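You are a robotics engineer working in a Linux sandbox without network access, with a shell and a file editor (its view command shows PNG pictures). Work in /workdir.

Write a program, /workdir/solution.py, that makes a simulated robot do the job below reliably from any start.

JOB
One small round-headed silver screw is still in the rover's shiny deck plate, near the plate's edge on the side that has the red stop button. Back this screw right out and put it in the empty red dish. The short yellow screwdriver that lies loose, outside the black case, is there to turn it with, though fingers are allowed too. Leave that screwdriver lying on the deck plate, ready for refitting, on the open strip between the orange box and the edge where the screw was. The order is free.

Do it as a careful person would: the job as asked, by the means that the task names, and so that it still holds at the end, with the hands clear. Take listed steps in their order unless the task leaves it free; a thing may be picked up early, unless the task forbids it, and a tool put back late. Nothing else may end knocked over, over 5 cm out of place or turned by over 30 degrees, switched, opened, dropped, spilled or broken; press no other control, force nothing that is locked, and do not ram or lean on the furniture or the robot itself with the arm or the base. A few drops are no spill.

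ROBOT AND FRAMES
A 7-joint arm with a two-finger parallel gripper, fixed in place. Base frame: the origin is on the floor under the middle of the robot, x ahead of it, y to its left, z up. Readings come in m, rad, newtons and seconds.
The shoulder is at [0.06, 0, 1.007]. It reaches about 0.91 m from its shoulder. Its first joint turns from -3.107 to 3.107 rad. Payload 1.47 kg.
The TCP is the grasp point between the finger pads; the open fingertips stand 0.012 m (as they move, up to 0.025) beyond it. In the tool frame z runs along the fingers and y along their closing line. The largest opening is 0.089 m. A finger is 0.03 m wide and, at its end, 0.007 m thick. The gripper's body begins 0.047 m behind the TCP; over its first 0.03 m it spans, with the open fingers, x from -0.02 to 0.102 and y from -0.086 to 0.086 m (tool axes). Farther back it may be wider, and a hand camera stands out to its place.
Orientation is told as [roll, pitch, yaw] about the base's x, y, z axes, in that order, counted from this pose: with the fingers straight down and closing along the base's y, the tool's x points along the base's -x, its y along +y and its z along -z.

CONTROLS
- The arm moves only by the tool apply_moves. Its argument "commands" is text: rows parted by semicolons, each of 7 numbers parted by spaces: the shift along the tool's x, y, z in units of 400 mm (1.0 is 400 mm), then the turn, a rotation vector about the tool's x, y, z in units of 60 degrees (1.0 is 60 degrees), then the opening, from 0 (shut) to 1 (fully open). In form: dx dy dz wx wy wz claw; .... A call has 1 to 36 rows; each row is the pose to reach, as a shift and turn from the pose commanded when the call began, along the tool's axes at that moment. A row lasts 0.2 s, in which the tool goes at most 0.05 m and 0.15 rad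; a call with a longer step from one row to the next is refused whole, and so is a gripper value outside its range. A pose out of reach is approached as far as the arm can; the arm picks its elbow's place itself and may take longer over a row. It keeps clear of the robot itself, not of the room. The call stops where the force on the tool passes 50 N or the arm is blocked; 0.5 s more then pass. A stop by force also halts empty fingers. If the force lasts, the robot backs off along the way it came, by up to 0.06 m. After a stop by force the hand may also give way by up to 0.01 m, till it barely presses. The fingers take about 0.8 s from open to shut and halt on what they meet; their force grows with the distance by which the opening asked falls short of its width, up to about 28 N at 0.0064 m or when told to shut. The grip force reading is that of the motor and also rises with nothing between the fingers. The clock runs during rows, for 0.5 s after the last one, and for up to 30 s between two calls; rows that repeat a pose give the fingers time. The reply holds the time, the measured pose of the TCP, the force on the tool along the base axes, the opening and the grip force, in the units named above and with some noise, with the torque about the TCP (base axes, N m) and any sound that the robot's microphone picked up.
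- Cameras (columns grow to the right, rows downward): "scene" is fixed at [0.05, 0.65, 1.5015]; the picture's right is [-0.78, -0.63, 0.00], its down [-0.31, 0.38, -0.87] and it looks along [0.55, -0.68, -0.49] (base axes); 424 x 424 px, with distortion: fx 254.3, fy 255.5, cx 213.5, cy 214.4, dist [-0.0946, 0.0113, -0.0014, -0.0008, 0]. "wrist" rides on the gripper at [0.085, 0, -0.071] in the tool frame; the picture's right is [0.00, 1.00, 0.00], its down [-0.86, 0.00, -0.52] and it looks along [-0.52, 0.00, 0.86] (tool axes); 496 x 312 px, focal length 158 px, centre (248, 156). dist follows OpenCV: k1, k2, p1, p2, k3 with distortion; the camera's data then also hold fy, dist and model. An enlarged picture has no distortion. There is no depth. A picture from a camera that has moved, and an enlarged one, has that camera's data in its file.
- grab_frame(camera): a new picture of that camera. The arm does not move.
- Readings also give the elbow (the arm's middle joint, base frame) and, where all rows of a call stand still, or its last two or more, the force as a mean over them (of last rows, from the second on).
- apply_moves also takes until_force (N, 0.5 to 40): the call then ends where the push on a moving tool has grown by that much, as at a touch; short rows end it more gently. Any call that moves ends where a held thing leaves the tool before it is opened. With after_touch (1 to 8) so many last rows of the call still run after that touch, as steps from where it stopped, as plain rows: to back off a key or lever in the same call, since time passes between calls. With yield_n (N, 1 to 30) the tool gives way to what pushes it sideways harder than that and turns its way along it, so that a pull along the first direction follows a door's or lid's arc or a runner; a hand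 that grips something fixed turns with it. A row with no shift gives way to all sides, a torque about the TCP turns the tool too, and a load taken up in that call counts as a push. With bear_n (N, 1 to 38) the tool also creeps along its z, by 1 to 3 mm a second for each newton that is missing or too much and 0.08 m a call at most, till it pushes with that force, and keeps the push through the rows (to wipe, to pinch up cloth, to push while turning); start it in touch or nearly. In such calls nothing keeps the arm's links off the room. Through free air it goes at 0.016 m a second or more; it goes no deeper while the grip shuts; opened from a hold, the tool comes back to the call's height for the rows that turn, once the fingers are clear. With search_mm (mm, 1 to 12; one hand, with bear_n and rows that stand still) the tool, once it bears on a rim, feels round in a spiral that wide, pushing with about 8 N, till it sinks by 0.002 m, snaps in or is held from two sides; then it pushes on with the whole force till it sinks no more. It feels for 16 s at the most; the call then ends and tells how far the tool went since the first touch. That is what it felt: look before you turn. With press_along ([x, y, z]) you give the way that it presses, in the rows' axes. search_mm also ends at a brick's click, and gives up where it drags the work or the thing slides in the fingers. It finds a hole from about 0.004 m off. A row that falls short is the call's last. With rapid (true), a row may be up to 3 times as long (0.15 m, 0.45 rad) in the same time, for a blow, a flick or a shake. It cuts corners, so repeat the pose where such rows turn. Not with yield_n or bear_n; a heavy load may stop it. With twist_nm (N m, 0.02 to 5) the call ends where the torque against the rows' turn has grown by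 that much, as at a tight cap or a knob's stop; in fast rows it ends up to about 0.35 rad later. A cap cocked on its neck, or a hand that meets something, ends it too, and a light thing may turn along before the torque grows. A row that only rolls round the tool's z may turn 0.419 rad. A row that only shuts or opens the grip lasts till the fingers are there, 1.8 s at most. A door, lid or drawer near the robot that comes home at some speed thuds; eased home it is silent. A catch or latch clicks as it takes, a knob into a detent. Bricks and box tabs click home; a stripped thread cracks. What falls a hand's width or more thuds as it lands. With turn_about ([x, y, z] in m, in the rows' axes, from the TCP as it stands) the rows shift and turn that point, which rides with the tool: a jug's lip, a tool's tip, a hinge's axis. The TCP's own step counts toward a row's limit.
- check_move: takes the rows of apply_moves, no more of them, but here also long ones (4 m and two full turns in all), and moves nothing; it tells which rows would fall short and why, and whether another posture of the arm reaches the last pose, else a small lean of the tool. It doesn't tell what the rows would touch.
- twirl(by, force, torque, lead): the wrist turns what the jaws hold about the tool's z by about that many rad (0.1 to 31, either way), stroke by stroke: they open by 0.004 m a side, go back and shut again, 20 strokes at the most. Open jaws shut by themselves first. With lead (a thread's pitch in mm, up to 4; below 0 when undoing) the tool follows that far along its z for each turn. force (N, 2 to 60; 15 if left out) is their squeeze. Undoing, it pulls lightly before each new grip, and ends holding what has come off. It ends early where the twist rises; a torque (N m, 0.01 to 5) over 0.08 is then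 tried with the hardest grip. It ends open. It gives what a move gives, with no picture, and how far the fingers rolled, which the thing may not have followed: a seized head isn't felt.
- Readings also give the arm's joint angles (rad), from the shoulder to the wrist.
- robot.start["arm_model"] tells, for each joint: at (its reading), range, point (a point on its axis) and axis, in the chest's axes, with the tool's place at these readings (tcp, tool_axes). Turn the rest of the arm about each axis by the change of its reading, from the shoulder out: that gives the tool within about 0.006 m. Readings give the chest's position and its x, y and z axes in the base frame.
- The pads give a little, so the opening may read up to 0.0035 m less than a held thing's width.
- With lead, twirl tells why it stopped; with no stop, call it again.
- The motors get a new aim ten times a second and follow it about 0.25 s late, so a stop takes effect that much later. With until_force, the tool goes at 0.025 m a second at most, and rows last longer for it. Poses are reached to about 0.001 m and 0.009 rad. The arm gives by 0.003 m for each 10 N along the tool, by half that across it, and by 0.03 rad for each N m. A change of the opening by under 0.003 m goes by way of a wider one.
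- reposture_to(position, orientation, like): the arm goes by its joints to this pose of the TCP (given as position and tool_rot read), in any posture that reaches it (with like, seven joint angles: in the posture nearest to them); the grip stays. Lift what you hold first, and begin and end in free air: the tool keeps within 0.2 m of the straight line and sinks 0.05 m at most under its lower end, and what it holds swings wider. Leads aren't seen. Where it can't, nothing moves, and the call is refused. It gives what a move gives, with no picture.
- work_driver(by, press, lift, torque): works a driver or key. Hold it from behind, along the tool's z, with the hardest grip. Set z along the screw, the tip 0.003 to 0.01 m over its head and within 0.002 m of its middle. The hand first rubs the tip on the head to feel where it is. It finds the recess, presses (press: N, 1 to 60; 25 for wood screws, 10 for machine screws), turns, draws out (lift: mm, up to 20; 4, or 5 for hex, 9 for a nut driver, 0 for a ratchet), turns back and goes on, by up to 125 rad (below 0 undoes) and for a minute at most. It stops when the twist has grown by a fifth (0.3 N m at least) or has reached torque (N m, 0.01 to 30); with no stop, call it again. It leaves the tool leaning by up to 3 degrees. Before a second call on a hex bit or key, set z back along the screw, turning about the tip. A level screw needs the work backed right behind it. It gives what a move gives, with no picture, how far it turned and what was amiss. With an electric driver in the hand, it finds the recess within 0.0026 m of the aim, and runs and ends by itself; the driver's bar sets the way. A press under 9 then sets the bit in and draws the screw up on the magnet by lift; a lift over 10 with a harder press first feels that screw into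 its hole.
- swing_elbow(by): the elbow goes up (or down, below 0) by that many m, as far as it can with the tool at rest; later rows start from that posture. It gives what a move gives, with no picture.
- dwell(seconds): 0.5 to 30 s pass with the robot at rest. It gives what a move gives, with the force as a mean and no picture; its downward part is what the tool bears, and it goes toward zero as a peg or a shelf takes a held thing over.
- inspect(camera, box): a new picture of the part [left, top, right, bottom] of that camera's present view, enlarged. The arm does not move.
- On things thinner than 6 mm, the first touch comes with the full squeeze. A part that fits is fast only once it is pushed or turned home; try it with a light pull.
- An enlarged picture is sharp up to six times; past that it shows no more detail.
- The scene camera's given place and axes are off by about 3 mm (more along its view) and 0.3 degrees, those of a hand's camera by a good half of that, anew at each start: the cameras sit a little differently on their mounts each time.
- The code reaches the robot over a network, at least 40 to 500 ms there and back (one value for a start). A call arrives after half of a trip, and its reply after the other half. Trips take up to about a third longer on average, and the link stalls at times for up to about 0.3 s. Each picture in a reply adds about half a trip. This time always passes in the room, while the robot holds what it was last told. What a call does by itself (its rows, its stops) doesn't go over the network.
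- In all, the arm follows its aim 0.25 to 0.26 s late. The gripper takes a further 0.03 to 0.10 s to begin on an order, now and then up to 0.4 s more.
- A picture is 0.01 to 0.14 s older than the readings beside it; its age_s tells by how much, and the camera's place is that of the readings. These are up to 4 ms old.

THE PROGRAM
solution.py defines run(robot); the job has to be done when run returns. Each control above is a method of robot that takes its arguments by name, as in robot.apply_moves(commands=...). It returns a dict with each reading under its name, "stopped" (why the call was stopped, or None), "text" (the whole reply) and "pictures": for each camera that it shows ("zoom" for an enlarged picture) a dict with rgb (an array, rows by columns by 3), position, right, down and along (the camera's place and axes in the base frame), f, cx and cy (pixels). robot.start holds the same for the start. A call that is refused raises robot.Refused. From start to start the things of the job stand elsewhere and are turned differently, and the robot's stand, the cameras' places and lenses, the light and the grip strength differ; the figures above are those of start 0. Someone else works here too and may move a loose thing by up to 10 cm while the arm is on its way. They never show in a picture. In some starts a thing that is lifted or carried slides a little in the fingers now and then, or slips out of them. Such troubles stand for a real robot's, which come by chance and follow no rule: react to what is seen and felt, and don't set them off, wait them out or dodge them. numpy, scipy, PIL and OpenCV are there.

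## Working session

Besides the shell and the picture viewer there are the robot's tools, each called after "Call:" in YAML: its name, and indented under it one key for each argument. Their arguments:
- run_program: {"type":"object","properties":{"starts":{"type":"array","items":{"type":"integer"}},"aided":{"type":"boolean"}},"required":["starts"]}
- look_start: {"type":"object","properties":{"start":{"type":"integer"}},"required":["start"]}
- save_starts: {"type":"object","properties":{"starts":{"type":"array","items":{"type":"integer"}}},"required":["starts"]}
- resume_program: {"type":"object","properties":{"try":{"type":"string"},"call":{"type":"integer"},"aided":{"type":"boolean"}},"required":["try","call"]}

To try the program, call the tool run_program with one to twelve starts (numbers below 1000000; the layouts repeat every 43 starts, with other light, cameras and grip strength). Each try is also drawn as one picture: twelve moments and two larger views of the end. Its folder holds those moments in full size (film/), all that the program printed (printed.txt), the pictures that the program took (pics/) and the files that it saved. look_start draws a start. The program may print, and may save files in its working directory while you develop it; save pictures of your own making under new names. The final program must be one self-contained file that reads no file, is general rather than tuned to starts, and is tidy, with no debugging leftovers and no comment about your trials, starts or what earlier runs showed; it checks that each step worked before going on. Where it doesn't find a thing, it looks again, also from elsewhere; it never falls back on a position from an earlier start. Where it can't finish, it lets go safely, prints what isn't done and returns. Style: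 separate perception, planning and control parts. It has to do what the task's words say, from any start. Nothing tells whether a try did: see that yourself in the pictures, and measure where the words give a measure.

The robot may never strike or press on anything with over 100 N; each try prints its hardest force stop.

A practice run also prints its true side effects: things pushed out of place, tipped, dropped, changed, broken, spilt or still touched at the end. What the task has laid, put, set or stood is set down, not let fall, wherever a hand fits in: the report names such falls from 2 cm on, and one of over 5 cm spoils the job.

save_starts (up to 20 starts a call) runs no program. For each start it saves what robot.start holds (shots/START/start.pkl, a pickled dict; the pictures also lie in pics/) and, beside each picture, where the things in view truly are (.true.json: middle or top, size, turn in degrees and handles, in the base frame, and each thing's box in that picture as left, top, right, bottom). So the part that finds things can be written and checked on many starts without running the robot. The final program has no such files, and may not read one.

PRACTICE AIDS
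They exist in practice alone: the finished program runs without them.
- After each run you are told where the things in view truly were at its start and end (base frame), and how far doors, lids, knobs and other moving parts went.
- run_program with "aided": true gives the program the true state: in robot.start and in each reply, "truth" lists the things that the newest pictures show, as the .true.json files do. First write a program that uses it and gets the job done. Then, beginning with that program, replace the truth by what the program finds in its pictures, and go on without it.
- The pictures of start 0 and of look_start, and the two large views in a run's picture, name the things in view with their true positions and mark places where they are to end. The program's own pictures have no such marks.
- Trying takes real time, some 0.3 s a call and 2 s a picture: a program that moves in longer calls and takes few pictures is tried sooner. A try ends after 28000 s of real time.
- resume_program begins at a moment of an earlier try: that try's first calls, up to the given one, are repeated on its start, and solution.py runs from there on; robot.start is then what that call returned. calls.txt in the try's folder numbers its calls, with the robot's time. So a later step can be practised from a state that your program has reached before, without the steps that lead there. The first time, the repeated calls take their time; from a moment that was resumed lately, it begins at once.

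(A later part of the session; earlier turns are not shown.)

Call:
run_program:
  starts: [1]
  aided: true

```text
start 1: the program ran to its end; ended at 164 s after 94 calls; force stops 0; side effects: none; picture: runs/014_start1/film.png
truly, at the start (base frame, m): red parts dish middle [0.538, 0.09, 0.767], turned -144.0 degrees; short cross screwdriver middle [0.345, 0.133, 0.76], turned -62.0 degrees; rover deck top [0.666, 0.031, 1.068], turned -90.0 degrees; helix antenna middle [0.695, 0.082, 1.324], turned -90.0 degrees; red stop button middle [0.652, -0.071, 1.138], slid to 0.0 (shut 0.0, open 0.006); front port wheel middle [0.469, 0.32, 0.878], turned to 2.3 degrees (shut 0.0, open 360.0); black cable loop middle [0.822, 0.064, 1.184], slid to -0.0 (shut 0.0, open 0.018); camera head middle [0.821, 0.219, 1.228], turned to -0.0 degrees (shut 0.0, open 50.0)
truly, at the end (base frame, m): red parts dish middle [0.538, 0.09, 0.767], turned -144.0 degrees; short cross screwdriver middle [0.641, 0.065, 1.078], turned 90.0 degrees; rover deck top [0.666, 0.031, 1.068], turned -90.0 degrees; red stop button middle [0.652, -0.071, 1.138], slid to 0.0 (shut 0.0, open 0.006); helix antenna middle [0.695, 0.083, 1.324], turned -90.0 degrees; black cable loop middle [0.822, 0.064, 1.184], slid to -0.0 (shut 0.0, open 0.018); orange box lid middle [0.838, -0.015, 1.187], turned to 5.8 degrees (shut 6.0, open 118.0); camera wing knob middle [0.781, 0.172, 1.236], turned to -0.0 degrees (shut -90.0, open 0.0); battery pack middle [0.85, -0.026, 1.108], turned -90.0 degrees; camera head middle [0.821, 0.22, 1.228], turned to -0.0 degrees (shut 0.0, open 50.0); rover middle [0.773, 0.051, 1.053], turned -90.0 degrees; whip aerial middle [0.926, 0.145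, 1.304], turned -90.0 degrees; rear port wheel middle [0.419, -0.147, 0.878], turned to -4.6 degrees (shut 0.0, open 360.0); helix antenna middle [0.97, 0.092, 1.337], turned -90.0 degrees
truly, parts that move: red stop button slides from 0 (shut) to 6 (open) mm: 0 at the start, 0 to 0 on the way, 0 at the end; front port wheel turns from 0 (shut) to 360 (open) degrees: 2.3 at the start, 2.3 to 2.5 on the way, 2.5 at the end; black cable loop slides from 0 (shut) to 18 (open) mm: -0 at the start, -0 to -0 on the way, -0 at the end; camera head turns from 0 (shut) to 50 (open) degrees: -0 at the start, -0 to -0 on the way, -0 at the end; orange box lid turns from 6 (shut) to 118 (open) degrees: 5.8 at the start, 5.8 to 5.8 on the way, 5.8 at the end; rear port wheel turns from 0 (shut) to 360 (open) degrees: -4.7 at the start, -4.7 to -4.6 on the way, -4.6 at the end; battery isolator knob turns from 0 (shut) to 90 (open) degrees: 90 at the start, 90 to 90 on the way, 90 at the end; camera wing knob turns from -90 (shut) to 0 (open) degrees: -0 at the start, -0 to -0 on the way, -0 at the end
9 -0.9   1.48  0.32  1.32 -1.74] F [-0.5, -0.4, 0.6] w 0.0187  stopped in row 16: the force on the tool changed by as much as was asked; the commanded pose now lies on the row's line, as far along as the tool got 
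DBG laid stopped in row 16: the force on the tool changed by as much as was asked; the commanded pose now lies on the row's line, as far along as the tool got [ 0.0001  0.0005 -0.0006] [ 0.005   0.1392 -0.9903]
  #88 apply t=158.5 [0.6375 0.0145 1.0936] q [ 0.74  0.29 -0.9   1.47  0.32  1.32 -1.74] F [-0.3, -0.8, -0.5] w 0.0187   
  #89 apply t=159.9 [0.6375 0.0144 1.0938] q [ 0.74  0.29 -0.9   1.47  0.32  1.32 -1.74] F [0.2, -0.2, -1.0] w 0.0297   
  #90 apply t=161.5 [0.6327 0.0138 1.1189] q [ 0.73  0.29 -0.89  1.41  0.31  1.39 -1.72] F [-1.0, -0.5, 0.4] w 0.0297   
  #91 grab_fr [('deck screw', [0.52, 0.098, 0.765], 169.0, 180), ('red parts di', [0.538, 0.09, 0.767], -144.0, 0), ('short cross ', [0.641, 0.065, 1.078], 90.0, 25), ('rover deck', [0.666, 0.031, 1.068], -90.0, None), ('red stop but', [0.652, -0.071, 1.138], None, None), ('black cable ', [0.822, 0.064, 1.184], None, None), ('rover', [0.773, 0.051, 1.053], -90.0, 5), ('orange box l', [0.838, -0.015, 1.187], None, None), ('battery pack', [0.85, -0.026, 1.108], -90.0, 5), ('helix antenn', [0.695, 0.083, 1.324], -90.0, 5), ('camera head', [0.821, 0.22, 1.228], None, None), ('rear port wh', [0.419, -0.147, 0.878], None, None), ('whip aerial', [0.926, 0.145, 1.304], -90.0, 5), ('computer mou', [0.757, 0.163, 0.769], -106.0, 0), ('helix antenn', [0.97, 0.092, 1.337], -90.0, 5), ('front port w', [0.469, 0.32, 0.878], None, None)]
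>> withdraw
>> look_from [-0.02, -0.16, 0.24] [-0.02, -0.01, 0.0]
  #92 repos t=163.6 [ 0.5703 -0.014   1.2372] q [ 0.76 -0.21 -0.82  1.6   0.21  1.26 -2.21] F [0.0, 0.0, 1.0] w 0.0297 dq 0.01  
  #93 inspect [('red parts di', [0.538, 0.09, 0.767], -144.0, 0), ('short cross ', [0.641, 0.065, 1.078], 90.0, 25), ('rover deck', [0.666, 0.031, 1.068], -90.0, None), ('red stop but', [0.652, -0.071, 1.138], None, None), ('helix antenn', [0.695, 0.083, 1.324], -90.0, 5), ('black cable ', [0.822, 0.064, 1.184], None, None), ('orange box l', [0.838, -0.015, 1.187], None, None), ('battery pack', [0.85, -0.026, 1.108], -90.0, 5), ('camera head', [0.821, 0.22, 1.228], None, None), ('rover', [0.773, 0.051, 1.053], -90.0, 5), ('whip aerial', [0.926, 0.145, 1.304], -90.0, 5), ('rear port wh', [0.419, -0.147, 0.878], None, None), ('helix antenn', [0.97, 0.092, 1.337], -90.0, 5)]
```

```bash
cd /workdir; ls; ls runs | tail -5; cat build.sh; cat dev/dbg.py; grep -v "^TRUTH\|truth" runs/014_start1/printed.txt | cut -c1-220 | head -220
```

```text
__pycache__
build.sh
dev
mos.py
pics
runs
shots
solution.py
src
start0
summ.py
summ2.py
tmp
010_start8
011_start8
012_start8
013_start1
014_start1
#!/bin/bash
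cd /workdir
if [ "$1" = final ]; then cat src/p1_model.py src/p2_see.py src/p3_plan.py src/p4_control.py | grep -v 'print("DBG' > solution.py
else cat src/p1_model.py src/p2_see.py src/p3_plan.py src/p4_control.py dev/dbg.py $1 > solution.py; fi
python3 -m py_compile solution.py; wc -l solution.py


# ---- development only ----
np.set_printoptions(precision=4, suppress=True, linewidth=200)
_run = run
def run(robot):
    import time
    class Spy:
        def __init__(s): s.start=robot.start; s.Refused=robot.Refused; s.n=0; s.truth={}
        def __getattr__(s,name):
            f=getattr(robot,name)
            def g(**kw):
                try: r=f(**kw)
                except robot.Refused as e:
                    print('   REFUSED',name,e,kw.get('like')); raise
                s.n+=1
                if 'position' in r:
                    extra=''
                    if name=='reposture_to': extra='dq %.2f'%np.abs(np.array(r['joint angles'])-kw['like']).max()
                    print('  #%d %s t=%.1f'%(s.n,name[:5],r['time']),np.array(r['position']),'q',np.round(r['joint angles'],2),'F',r['wrist_force'],'w',r['width'],extra,r['stopped'] or '', [x for x in r['text'].split('\n') if 'sound' in x or 'heard' in x] or '')
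                else:
                    print('  #%d %s'%(s.n,name[:7]),[(t['name'][:12],t.get('centre',t.get('top')),t.get('yaw'),t.get('tilt')) for t in r.get('truth',[])])
                return r
            return g
    for nm in [n for n in vars(Job) if n[0]!='_' and n not in('space','travel','check_held','dish_moved','driver_moved','driver_in')]:
        def wrap(f,nm=nm):
            def g(self,*a,**k):
                print('>>',nm,*[x for x in a if not isinstance(x,Pose)]); r=f(self,*a,**k)
                if nm in('find_rover','line_up_on_screw'): print('<<',nm,'rover',self.rover.p,np.degrees(np.arctan2(self.rover.R[1,0],self.rover.R[0,0])),'screw top',self.rover.out(SCREW_TOP))
                return r
            return g
        if not hasattr(Job,'_wrapped'): setattr(Job,nm,wrap(getattr(Job,nm)))
    Job._wrapped=True
    _run(Spy())
>> find_rover
  #1 apply t=3.5 [0.3909 0.117  1.2553] q [ 1.7  -0.47 -0.84  1.4  -0.39  2.04 -2.41] F [-0.1, 0.0, 0.3] w 0.0199   
>> look_from [0.06, -0.14, 0.25] [ 0.0967 -0.0116  0.0795]
  #2 repos t=5.6 [ 0.6113 -0.1026  1.2661] q [ 1.8  -0.62 -1.34  1.2  -0.65  1.53 -2.21] F [0.3, -1.2, -0.3] w 0.0199 dq 0.02  
  #3 inspect [('red parts di', [0.538, 0.09, 0.767], -144.0, 0), ('short cross ', [0.345, 0.133, 0.76], -62.0, 0), ('rover deck', [0.666, 0.031, 1.068], -90.0, None), ('red stop but', [0.652, -0.071, 1.138], None, None),
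>> find_screw
>> look_from [-0.01, -0.13, 0.21] [-0.0728 -0.0503  0.013 ]
  #4 repos t=7.4 [0.6064 0.0167 1.1981] q [ 2.   -0.83 -1.37  1.25 -0.42  1.58 -2.14] F [-0.2, 0.9, -0.4] w 0.0199 dq 0.01  
  #5 inspect [('deck screw', [0.615, 0.104, 1.073], -90.0, 5), ('red parts di', [0.538, 0.09, 0.767], -144.0, 0), ('short cross ', [0.345, 0.133, 0.76], -62.0, 0), ('rover deck', [0.666, 0.031, 1.068], -90.0, None), ('re
>> look_from [-0.13, -0.13, 0.21] [-0.0728 -0.0503  0.013 ]
  #6 repos t=10.0 [0.5884 0.0766 1.2208] q [ 2.16 -0.46 -1.52  1.24 -0.56  1.64 -1.74] F [0.3, 0.3, 0.9] w 0.0199 dq 0.01  
  #7 inspect [('deck screw', [0.615, 0.104, 1.073], -90.0, 5), ('red parts di', [0.538, 0.09, 0.767], -144.0, 0), ('short cross ', [0.345, 0.133, 0.76], -62.0, 0), ('rover deck', [0.666, 0.031, 1.068], -90.0, None), ('he
<< find_rover rover [0.6643 0.0289 1.0681] -90.50080894828551 screw top [0.6142 0.1012 1.0842]
DBG dish [-0.044  -0.1365 -0.3168] 0.24 0.24 1.0
DBG dish [-0.0342 -0.1421 -0.3159] 0.81 1.3 0.0113
>> unscrew
>> line_up_on_screw
  #8 repos t=14.8 [0.6118 0.0968 1.1436] q [ 2.49 -0.69 -1.67  1.1  -0.68  1.8  -1.46] F [0.4, -0.3, 0.2] w 0.0199 dq 0.01  
  #9 apply t=17.6 [0.6113 0.0972 1.1437] q [ 2.49 -0.81 -1.5   1.09 -0.85  1.88 -2.59] F [0.2, -0.2, 0.2] w 0.0199   
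  #10 inspect [('deck screw', [0.615, 0.104, 1.073], -90.0, 5), ('red parts di', [0.538, 0.09, 0.767], -144.0, 0), ('short cross ', [0.345, 0.133, 0.76], -62.0, 0), ('rover deck', [0.666, 0.031, 1.068], -90.0, None), ('r
  #11 apply t=20.7 [0.612 0.097 1.144] q [ 2.48 -0.7  -1.66  1.1  -0.7   1.8  -1.45] F [-0.6, -0.1, -0.3] w 0.0199   
  #12 inspect [('deck screw', [0.615, 0.104, 1.073], -90.0, 5), ('red parts di', [0.538, 0.09, 0.767], -144.0, 0), ('short cross ', [0.345, 0.133, 0.76], -62.0, 0), ('rover deck', [0.666, 0.031, 1.068], -90.0, None), ('r
  #13 apply t=22.6 [0.612  0.0967 1.144 ] q [ 2.48 -0.7  -1.66  1.1  -0.7   1.8  -1.45] F [0.0, -0.7, 0.4] w 0.0   
  #14 apply t=23.6 [0.6131 0.1001 1.1146] q [ 2.41 -0.72 -1.63  1.23 -0.7   1.71 -1.42] F [-0.6, 0.9, -0.1] w 0.0   
  #15 apply t=24.8 [0.6131 0.1005 1.1148] q [ 2.41 -0.72 -1.63  1.23 -0.7   1.71 -1.42] F [-0.1, -0.5, 0.1] w 0.0   
  #16 apply t=28.5 [0.6136 0.1014 1.1077] q [ 2.4  -0.72 -1.63  1.26 -0.7   1.69 -1.42] F [-1.1, -0.2, -0.4] w 0.0  stopped in row 16: the force on the tool changed by as much as was asked; the commanded pose now lies on
  #17 apply t=29.2 [0.6132 0.1005 1.1115] q [ 2.4  -0.71 -1.62  1.25 -0.7   1.7  -1.42] F [0.1, -0.3, 0.8] w 0.0   
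  #18 apply t=30.8 [0.6133 0.1006 1.1114] q [ 2.4  -0.72 -1.62  1.25 -0.7   1.7  -1.42] F [-1.0, 0.0, 0.2] w 0.02   
<< line_up_on_screw rover [0.6646 0.0302 1.0677] -90.50080894828551 screw top [0.6144 0.1025 1.0837]
  #19 apply t=31.7 [0.6133 0.1006 1.1114] q [ 2.4  -0.72 -1.62  1.25 -0.7   1.7  -1.42] F [-0.4, 0.7, -0.3] w 0.02   
  #20 apply t=32.9 [0.6128 0.1    1.112 ] q [ 2.4  -0.72 -1.62  1.26 -0.7   1.69 -1.42] F [0.8, -1.3, -0.9] w 0.02   
  #21 apply t=34.5 [0.6141 0.1001 1.1028] q [ 2.38 -0.72 -1.62  1.29 -0.7   1.67 -1.42] F [-0.3, 0.2, 0.0] w 0.02   
  #22 apply t=35.6 [0.614  0.1003 1.1028] q [ 2.38 -0.72 -1.62  1.29 -0.7   1.67 -1.42] F [-0.6, -0.5, 0.2] w 0.02   
  #23 apply t=38.2 [0.6152 0.1014 1.1032] q [ 2.39 -0.87 -1.45  1.28 -0.88  1.76 -2.53] F [7.4, 3.1, -0.7] w 0.0088   
DBG [ 6.91  3.57 -0.6 ] 0.0088 [-0.0005  0.0016 -0.0009] [ 2.39 -0.87 -1.45  1.28 -0.88  1.76 -2.53]
  #24 apply t=40.0 [0.6134 0.1004 1.1031] q [ 2.37 -0.72 -1.61  1.3  -0.7   1.67 -1.41] F [-0.2, 0.0, 1.1] w 0.0202   
  #25 apply t=42.6 [0.6141 0.1014 1.1032] q [ 2.39 -0.87 -1.44  1.28 -0.88  1.76 -2.53] F [5.5, 3.0, -1.3] w 0.009   
DBG [ 6.39  2.63 -1.36] 0.009 [-0.      0.0006 -0.0008] [ 2.39 -0.87 -1.44  1.28 -0.88  1.76 -2.53]
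  #26 apply t=44.4 [0.6132 0.1009 1.1028] q [ 2.38 -0.72 -1.62  1.29 -0.7   1.67 -1.4 ] F [0.4, -0.3, -0.2] w 0.0201   
  #27 apply t=46.8 [0.6137 0.1011 1.1033] q [ 2.39 -0.87 -1.45  1.27 -0.88  1.77 -2.54] F [2.8, 1.3, -0.2] w 0.0091   
DBG [ 2.64  2.38 -0.17] 0.0091 [-0.0001  0.0001 -0.0008] [ 2.39 -0.87 -1.45  1.27 -0.88  1.77 -2.54]
  #28 apply t=48.2 [0.6136 0.1012 1.1033] q [ 2.39 -0.87 -1.45  1.27 -0.88  1.77 -2.54] F [4.6, 1.0, -2.9] w 0.0091   
DBG [ 4.13  2.36 -3.28] 0.0091 [ 0.      0.0001 -0.0008] [ 2.39 -0.87 -1.45  1.27 -0.88  1.77 -2.54]
  #29 apply t=50.0 [0.614  0.1012 1.1026] q [ 2.39 -0.72 -1.62  1.29 -0.7   1.67 -1.41] F [0.0, 1.1, -0.2] w 0.02   
  #30 apply t=52.4 [0.6142 0.1013 1.1029] q [ 2.4  -0.87 -1.45  1.27 -0.88  1.77 -2.54] F [4.6, 2.0, -4.4] w 0.009   
DBG [ 4.17  2.16 -4.44] 0.009 [-0.0002  0.0006 -0.0002] [ 2.4  -0.87 -1.45  1.27 -0.88  1.77 -2.54]
  #31 apply t=54.4 [0.6129 0.1012 1.1036] q [ 2.38 -0.72 -1.61  1.29 -0.7   1.68 -1.41] F [0.1, 0.5, 0.4] w 0.0202   
  #32 apply t=56.9 [0.6133 0.1013 1.1037] q [ 2.39 -0.87 -1.44  1.28 -0.88  1.77 -2.54] F [2.6, 1.6, -3.1] w 0.0085   
DBG [ 2.66  2.53 -2.09] 0.0085 [ 0.0002 -0.0001 -0.0009] [ 2.39 -0.87 -1.44  1.28 -0.88  1.77 -2.54]
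  #33 apply t=58.9 [0.6125 0.1009 1.1045] q [ 2.38 -0.72 -1.61  1.29 -0.7   1.68 -1.41] F [-0.6, 0.4, 0.3] w 0.0202   
  #34 apply t=61.5 [0.613  0.1014 1.1049] q [ 2.39 -0.87 -1.44  1.27 -0.88  1.77 -2.53] F [-0.6, 0.3, 0.8] w 0.0086   
DBG [-0.16  1.56  0.19] 0.0086 [ 0.0005 -0.0003 -0.002 ] [ 2.39 -0.87 -1.44  1.27 -0.88  1.77 -2.53]
  #35 apply t=62.9 [0.613  0.1014 1.105 ] q [ 2.39 -0.87 -1.44  1.27 -0.88  1.77 -2.53] F [1.7, 2.9, -6.1] w 0.0086   
DBG [ 2.13  2.93 -4.86] 0.0086 [ 0.0005 -0.0003 -0.0021] [ 2.39 -0.87 -1.44  1.27 -0.88  1.77 -2.53]
  #36 apply t=64.7 [0.6134 0.1003 1.1038] q [ 2.39 -0.73 -1.62  1.28 -0.7   1.68 -1.41] F [0.7, 0.2, 0.5] w 0.0203   
  #37 apply t=67.4 [0.6147 0.1014 1.1043] q [ 2.4  -0.87 -1.44  1.27 -0.88  1.77 -2.53] F [4.9, 3.6, -2.1] w 0.0087   
DBG [ 4.61  3.67 -1.83] 0.0087 [-0.0002  0.0012 -0.0011] [ 2.4  -0.87 -1.44  1.27 -0.88  1.77 -2.53]
  #38 apply t=69.2 [0.6126 0.1007 1.1049] q [ 2.38 -0.72 -1.61  1.28 -0.7   1.68 -1.41] F [0.2, 0.4, 0.6] w 0.02   
  #39 apply t=71.8 [0.6138 0.1013 1.1049] q [ 2.39 -0.87 -1.44  1.27 -0.88  1.77 -2.54] F [2.5, 2.7, 0.9] w 0.0088   
DBG [2.79 2.66 0.05] 0.0088 [ 0.0001  0.0004 -0.0016] [ 2.39 -0.87 -1.44  1.27 -0.88  1.77 -2.54]
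  #40 apply t=73.2 [0.6139 0.1013 1.1049] q [ 2.4  -0.87 -1.44  1.27 -0.88  1.77 -2.54] F [3.5, 2.8, -4.3] w 0.0088   
DBG [ 2.47  3.38 -3.2 ] 0.0088 [ 0.      0.0005 -0.0016] [ 2.4  -0.87 -1.44  1.27 -0.88  1.77 -2.54]
  #41 apply t=74.9 [0.6123 0.1005 1.1043] q [ 2.38 -0.72 -1.61  1.29 -0.71  1.68 -1.4 ] F [0.2, 0.0, -1.1] w 0.0202   
  #42 apply t=77.5 [0.6139 0.1014 1.1047] q [ 2.4  -0.87 -1.45  1.26 -0.88  1.78 -2.54] F [2.6, 3.0, -4.5] w 0.0087   
DBG [ 2.15  2.82 -4.21] 0.0087 [ 0.0001  0.0005 -0.0013] [ 2.4  -0.87 -1.45  1.26 -0.88  1.78 -2.54]
  #43 apply t=79.5 [0.6129 0.1004 1.1052] q [ 2.38 -0.73 -1.61  1.29 -0.7   1.68 -1.41] F [-0.6, 0.0, 0.4] w 0.0199   
  #44 apply t=82.3 [0.6139 0.1013 1.1056] q [ 2.4  -0.87 -1.44  1.26 -0.88  1.78 -2.54] F [3.0, 2.5, -0.4] w 0.0086   
DBG [2.19 2.35 0.25] 0.0086 [ 0.0001  0.0005 -0.002 ] [ 2.4  -0.87 -1.44  1.26 -0.88  1.78 -2.54]
  #45 apply t=83.7 [0.6139 0.1013 1.1056] q [ 2.4  -0.87 -1.44  1.26 -0.88  1.78 -2.54] F [2.8, 2.7, -4.9] w 0.0086   
DBG [ 2.06  2.93 -4.83] 0.0086 [ 0.0001  0.0005 -0.002 ] [ 2.4  -0.87 -1.44  1.26 -0.88  1.78 -2.54]
  #46 apply t=85.6 [0.6129 0.1009 1.1052] q [ 2.38 -0.73 -1.61  1.28 -0.71  1.68 -1.41] F [0.2, 0.1, 0.2] w 0.0197   
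  #47 apply t=88.2 [0.6136 0.1013 1.1059] q [ 2.4  -0.87 -1.44  1.26 -0.89  1.78 -2.54] F [2.4, 1.8, 0.5] w 0.0088   
DBG [3.66 2.27 0.06] 0.0088 [ 0.0002  0.0003 -0.0022] [ 2.4  -0.87 -1.44  1.26 -0.89  1.78 -2.54]
  #48 apply t=89.6 [0.6126 0.1011 1.1083] q [ 2.4  -0.86 -1.44  1.26 -0.88  1.78 -2.53] F [0.7, -0.4, -0.5] w 0.0088   
DBG [ 0.19  0.1  -0.33] 0.0088 [ 0.0006 -0.0005 -0.0046] [ 2.4  -0.86 -1.44  1.26 -0.88  1.78 -2.53]
  #49 apply t=90.8 [0.6128 0.0998 1.1194] q [ 2.42 -0.85 -1.45  1.21 -0.88  1.81 -2.55] F [0.0, 0.2, 0.3] w 0.0088   
  #50 apply t=91.8 [0.6104 0.0968 1.145 ] q [ 2.48 -0.82 -1.47  1.1  -0.87  1.87 -2.58] F [0.3, -0.2, 0.4] w 0.0088   
>> put_screw_in_dish
  #51 repos t=98.4 [0.5456 0.158  1.1291] q [ 2.32 -0.8  -1.23  1.53 -0.97  1.8  -2.55] F [0.6, -0.4, 0.5] w 0.0088 dq 0.04  
  #52 repos t=99.8 [0.4854 0.1634 1.0604] q [ 2.13 -0.89 -1.06  2.   -1.12  1.72 -2.52] F [-0.3, -0.4, 0.2] w 0.0088 dq 0.06  
  #53 repos t=101.0 [0.4839 0.0887 0.9068] q [ 1.92 -1.1  -1.26  2.4  -1.43  1.54 -2.5 ] F [0.3, -0.4, 0.4] w 0.0088 dq 0.08  
  #54 grab_fr [('deck screw', [0.493, 0.081, 0.878], 0.0, 24), ('red parts di', [0.538, 0.09, 0.767], -144.0, 0), ('short cross ', [0.345, 0.133, 0.76], -62.0, 0), ('rover deck', [0.666, 0.031, 1.068], -90.0, None), ('fr
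DBG dish [-0.0345 -0.1398 -0.3155] 0.87 3.36 0.0088
  #55 repos t=107.7 [0.4991 0.0767 0.8303] q [ 1.26  0.06 -1.09  2.56 -1.21  0.25 -1.6 ] F [0.3, 1.1, -0.1] w 0.0088 dq 0.08  
  #56 grab_fr [('deck screw', [0.514, 0.07, 0.804], -53.0, 31), ('red parts di', [0.538, 0.09, 0.767], -144.0, 0), ('short cross ', [0.345, 0.133, 0.76], -62.0, 0), ('rover deck', [0.666, 0.031, 1.068], -90.0, None), ('r
DBG dish [-0.0337 -0.1405 -0.3155] 0.8 4.58 0.001
  #57 repos t=109.1 [0.5221 0.093  0.8276] q [ 1.24  0.2  -1.06  2.5  -1.18  0.15 -1.52] F [0.3, -0.4, 0.5] w 0.0088 dq 0.06  
  #58 grab_fr [('deck screw', [0.538, 0.087, 0.801], -56.0, 33), ('red parts di', [0.538, 0.09, 0.767], -144.0, 0), ('short cross ', [0.345, 0.133, 0.76], -62.0, 0), ('rover deck', [0.666, 0.031, 1.068], -90.0, None), ('
DBG dish [-0.0342 -0.1396 -0.3155] 0.81 5.21 0.0004
  #59 apply t=113.0 [0.5244 0.0926 0.7932] q [ 1.15  0.36 -0.98  2.47 -1.1   0.02 -1.46] F [-0.4, -0.2, -0.1] w 0.0088   
DBG drop (np.float64(0.0013847945863845726), np.float64(0.014324936152934401)) None
  #60 apply t=114.4 [0.5243 0.0929 0.7931] q [ 1.15  0.36 -0.98  2.47 -1.1   0.02 -1.46] F [-0.9, -0.2, 0.0] w 0.018   
  #61 apply t=115.7 [0.5222 0.0935 0.8272] q [ 1.22  0.2  -1.04  2.49 -1.18  0.15 -1.51] F [0.5, 0.3, 0.8] w 0.018   
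  #62 inspect [('deck screw', [0.52, 0.098, 0.765], 169.0, 180), ('red parts di', [0.538, 0.09, 0.767], -144.0, 0), ('short cross ', [0.345, 0.133, 0.76], -62.0, 0), ('rover deck', [0.666, 0.031, 1.068], -90.0, None), ('
>> pick_driver
  #63 repos t=122.7 [0.4851 0.0911 0.8387] q [ 1.33  0.18 -1.36  2.52 -1.74 -0.24 -1.79] F [-1.3, -1.4, -0.2] w 0.018 dq 0.07  
  #64 grab_fr [('deck screw', [0.52, 0.098, 0.765], 169.0, 180), ('red parts di', [0.538, 0.09, 0.767], -144.0, 0), ('short cross ', [0.345, 0.133, 0.76], -62.0, 0), ('rover deck', [0.666, 0.031, 1.068], -90.0, None), ('
  #65 repos t=124.3 [0.3623 0.1451 0.8205] q [ 1.58  0.52 -1.5   2.45 -2.12 -0.77 -2.22] F [0.2, -0.7, 1.0] w 0.018 dq 0.03  
  #66 grab_fr [('deck screw', [0.52, 0.098, 0.765], 169.0, 180), ('red parts di', [0.538, 0.09, 0.767], -144.0, 0), ('short cross ', [0.345, 0.133, 0.76], -62.0, 0), ('rover deck', [0.666, 0.031, 1.068], -90.0, None), ('
DBG driver [-0.0036  0.0026  0.    ] 0.012191513083438318
  #67 repos t=125.8 [0.3218 0.1736 0.8265] q [ 1.73  0.67 -1.48  2.34 -2.27 -0.94 -2.38] F [-0.4, -0.3, 0.2] w 0.018 dq 0.05  
  #68 grab_fr [('deck screw', [0.52, 0.098, 0.765], 169.0, 180), ('red parts di', [0.538, 0.09, 0.767], -144.0, 0), ('short cross ', [0.345, 0.133, 0.76], -62.0, 0), ('rover deck', [0.666, 0.031, 1.068], -90.0, None), ('
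DBG driver [-0.0002 -0.0004  0.    ] -0.009047339780021733
  #69 apply t=127.5 [0.322  0.1734 0.8264] q [ 1.72  0.67 -1.48  2.34 -2.27 -0.94 -2.38] F [-0.7, -0.6, 0.2] w 0.036   
  #70 apply t=128.5 [0.3216 0.1769 0.8068] q [ 1.68  0.68 -1.4   2.35 -2.23 -0.9  -2.4 ] F [1.0, 0.3, 0.9] w 0.036   
  #71 apply t=129.7 [0.3226 0.1777 0.807 ] q [ 1.66  0.68 -1.39  2.34 -2.23 -0.9  -2.42] F [-0.3, -0.1, 0.6] w 0.036   
  #72 apply t=131.9 [0.322  0.1771 0.7779] q [ 1.58  0.69 -1.28  2.36 -2.16 -0.83 -2.47] F [-0.5, 0.0, 0.8] w 0.036   
  #73 apply t=133.5 [0.3225 0.1777 0.778 ] q [ 1.58  0.69 -1.28  2.36 -2.16 -0.84 -2.47] F [0.1, 0.0, 0.9] w 0.0198   
DBG picked 0.0198 [0.0042 0.     0.018 ]
  #74 apply t=135.3 [0.3226 0.1788 0.8177] q [ 1.69  0.67 -1.43  2.33 -2.25 -0.93 -2.39] F [-0.4, -0.4, -0.5] w 0.0198   
>> lay_driver
  #75 repos t=141.3 [0.359  0.1413 0.8574] q [ 1.39  0.29 -1.34  2.34 -2.4  -0.83 -2.42] F [-0.6, -1.2, -0.8] w 0.0193 dq 0.04  
  #76 repos t=142.2 [0.3914 0.1378 0.8822] q [ 1.31  0.2  -1.31  2.29 -2.4  -0.8  -2.44] F [-0.8, -0.6, -0.9] w 0.0193 dq 0.06  
  #77 repos t=143.3 [0.449  0.1251 0.9311] q [ 1.25  0.1  -1.33  2.22 -2.33 -0.77 -2.45] F [-0.3, -0.1, -1.0] w 0.0193 dq 0.04  
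  #78 repos t=144.4 [0.4727 0.1389 1.0099] q [ 1.14 -0.18 -1.26  2.28 -2.14 -0.7  -2.4 ] F [-0.5, 0.0, -1.1] w 0.0193 dq 0.01  
  #79 repos t=145.7 [0.4906 0.2139 1.1276] q [ 1.12 -0.35 -1.03  2.28 -1.83 -0.57 -2.33] F [-0.3, -0.7, -0.3] w 0.0193 dq 0.03  
  #80 repos t=146.6 [0.4988 0.2319 1.1712] q [ 1.12 -0.39 -0.94  2.24 -1.75 -0.48 -2.28] F [-0.2, 0.1, -0.7] w 0.0193 dq 0.04  
   REFUSED reposture_to it found no way there; nothing moved [0.993875249731344, -0.4785630184136826, -0.8631961695352328, 2.0637653908233276, -1.1029627876540085, 0.2175791035310296, -2.150900844399236]
  #81 repos t=147.9 [0.5914 0.1388 1.2411] q [ 1.07 -0.44 -0.91  2.15 -1.43 -0.12 -2.22] F [0.0, -0.8, -1.6] w 0.0187 dq 0.02  
  #82 repos t=149.1 [0.6273 0.0266 1.2759] q [ 1.   -0.48 -0.86  2.06 -1.09  0.22 -2.16] F [-0.7, -0.6, -0.9] w 0.0187 dq 0.01  
  #83 repos t=151.2 [0.621  0.0105 1.188 ] q [ 0.91  0.02 -0.91  1.52  0.03  1.21 -1.81] F [-0.7, 0.1, 0.0] w 0.0187 dq 0.03  
  #84 repos t=152.3 [0.6236 0.0122 1.1226] q [ 0.77  0.25 -0.92  1.44  0.29  1.38 -1.71] F [-0.2, -0.8, -0.8] w 0.0187 dq 0.02  
  #85 grab_fr [('deck screw', [0.52, 0.098, 0.765], 169.0, 180), ('red parts di', [0.538, 0.09, 0.767], -144.0, 0), ('short cross ', [0.627, 0.063, 1.108], 90.0, 31), ('rover deck', [0.666, 0.031, 1.068], -90.0, None), (
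  #86 apply t=154.0 [0.6366 0.0139 1.1061] q [ 0.74  0.3  -0.9   1.44  0.33  1.35 -1.74] F [-0.3, 0.4, 0.6] w 0.0187   
  #87 apply t=157.7 [0.6374 0.0145 1.0928] q [ 0.74  0.29 -0.9   1.48  0.32  1.32 -1.74] F [-0.5, -0.4, 0.6] w 0.0187  stopped in row 16: the force on the tool changed by as much as was asked; the commanded pose now lies
DBG laid stopped in row 16: the force on the tool changed by as much as was asked; the commanded pose now lies on the row's line, as far along as the tool got [ 0.0001  0.0005 -0.0006] [ 0.005   0.1392 -0.9903]
  #88 apply t=158.5 [0.6375 0.0145 1.0936] q [ 0.74  0.29 -0.9   1.47  0.32  1.32 -1.74] F [-0.3, -0.8, -0.5] w 0.0187   
  #89 apply t=159.9 [0.6375 0.0144 1.0938] q [ 0.74  0.29 -0.9   1.47  0.32  1.32 -1.74] F [0.2, -0.2, -1.0] w 0.0297   
  #90 apply t=161.5 [0.6327 0.0138 1.1189] q [ 0.73  0.29 -0.89  1.41  0.31  1.39 -1.72] F [-1.0, -0.5, 0.4] w 0.0297   
  #91 grab_fr [('deck screw', [0.52, 0.098, 0.765], 169.0, 180), ('red parts di', [0.538, 0.09, 0.767], -144.0, 0), ('short cross ', [0.641, 0.065, 1.078], 90.0, 25), ('rover deck', [0.666, 0.031, 1.068], -90.0, None), (
>> withdraw
>> look_from [-0.02, -0.16, 0.24] [-0.02, -0.01, 0.0]
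  #92 repos t=163.6 [ 0.5703 -0.014   1.2372] q [ 0.76 -0.21 -0.82  1.6   0.21  1.26 -2.21] F [0.0, 0.0, 1.0] w 0.0297 dq 0.01  
  #93 inspect [('red parts di', [0.538, 0.09, 0.767], -144.0, 0), ('short cross ', [0.641, 0.065, 1.078], 90.0, 25), ('rover deck', [0.666, 0.031, 1.068], -90.0, None), ('red stop but', [0.652, -0.071, 1.138], None, None
```

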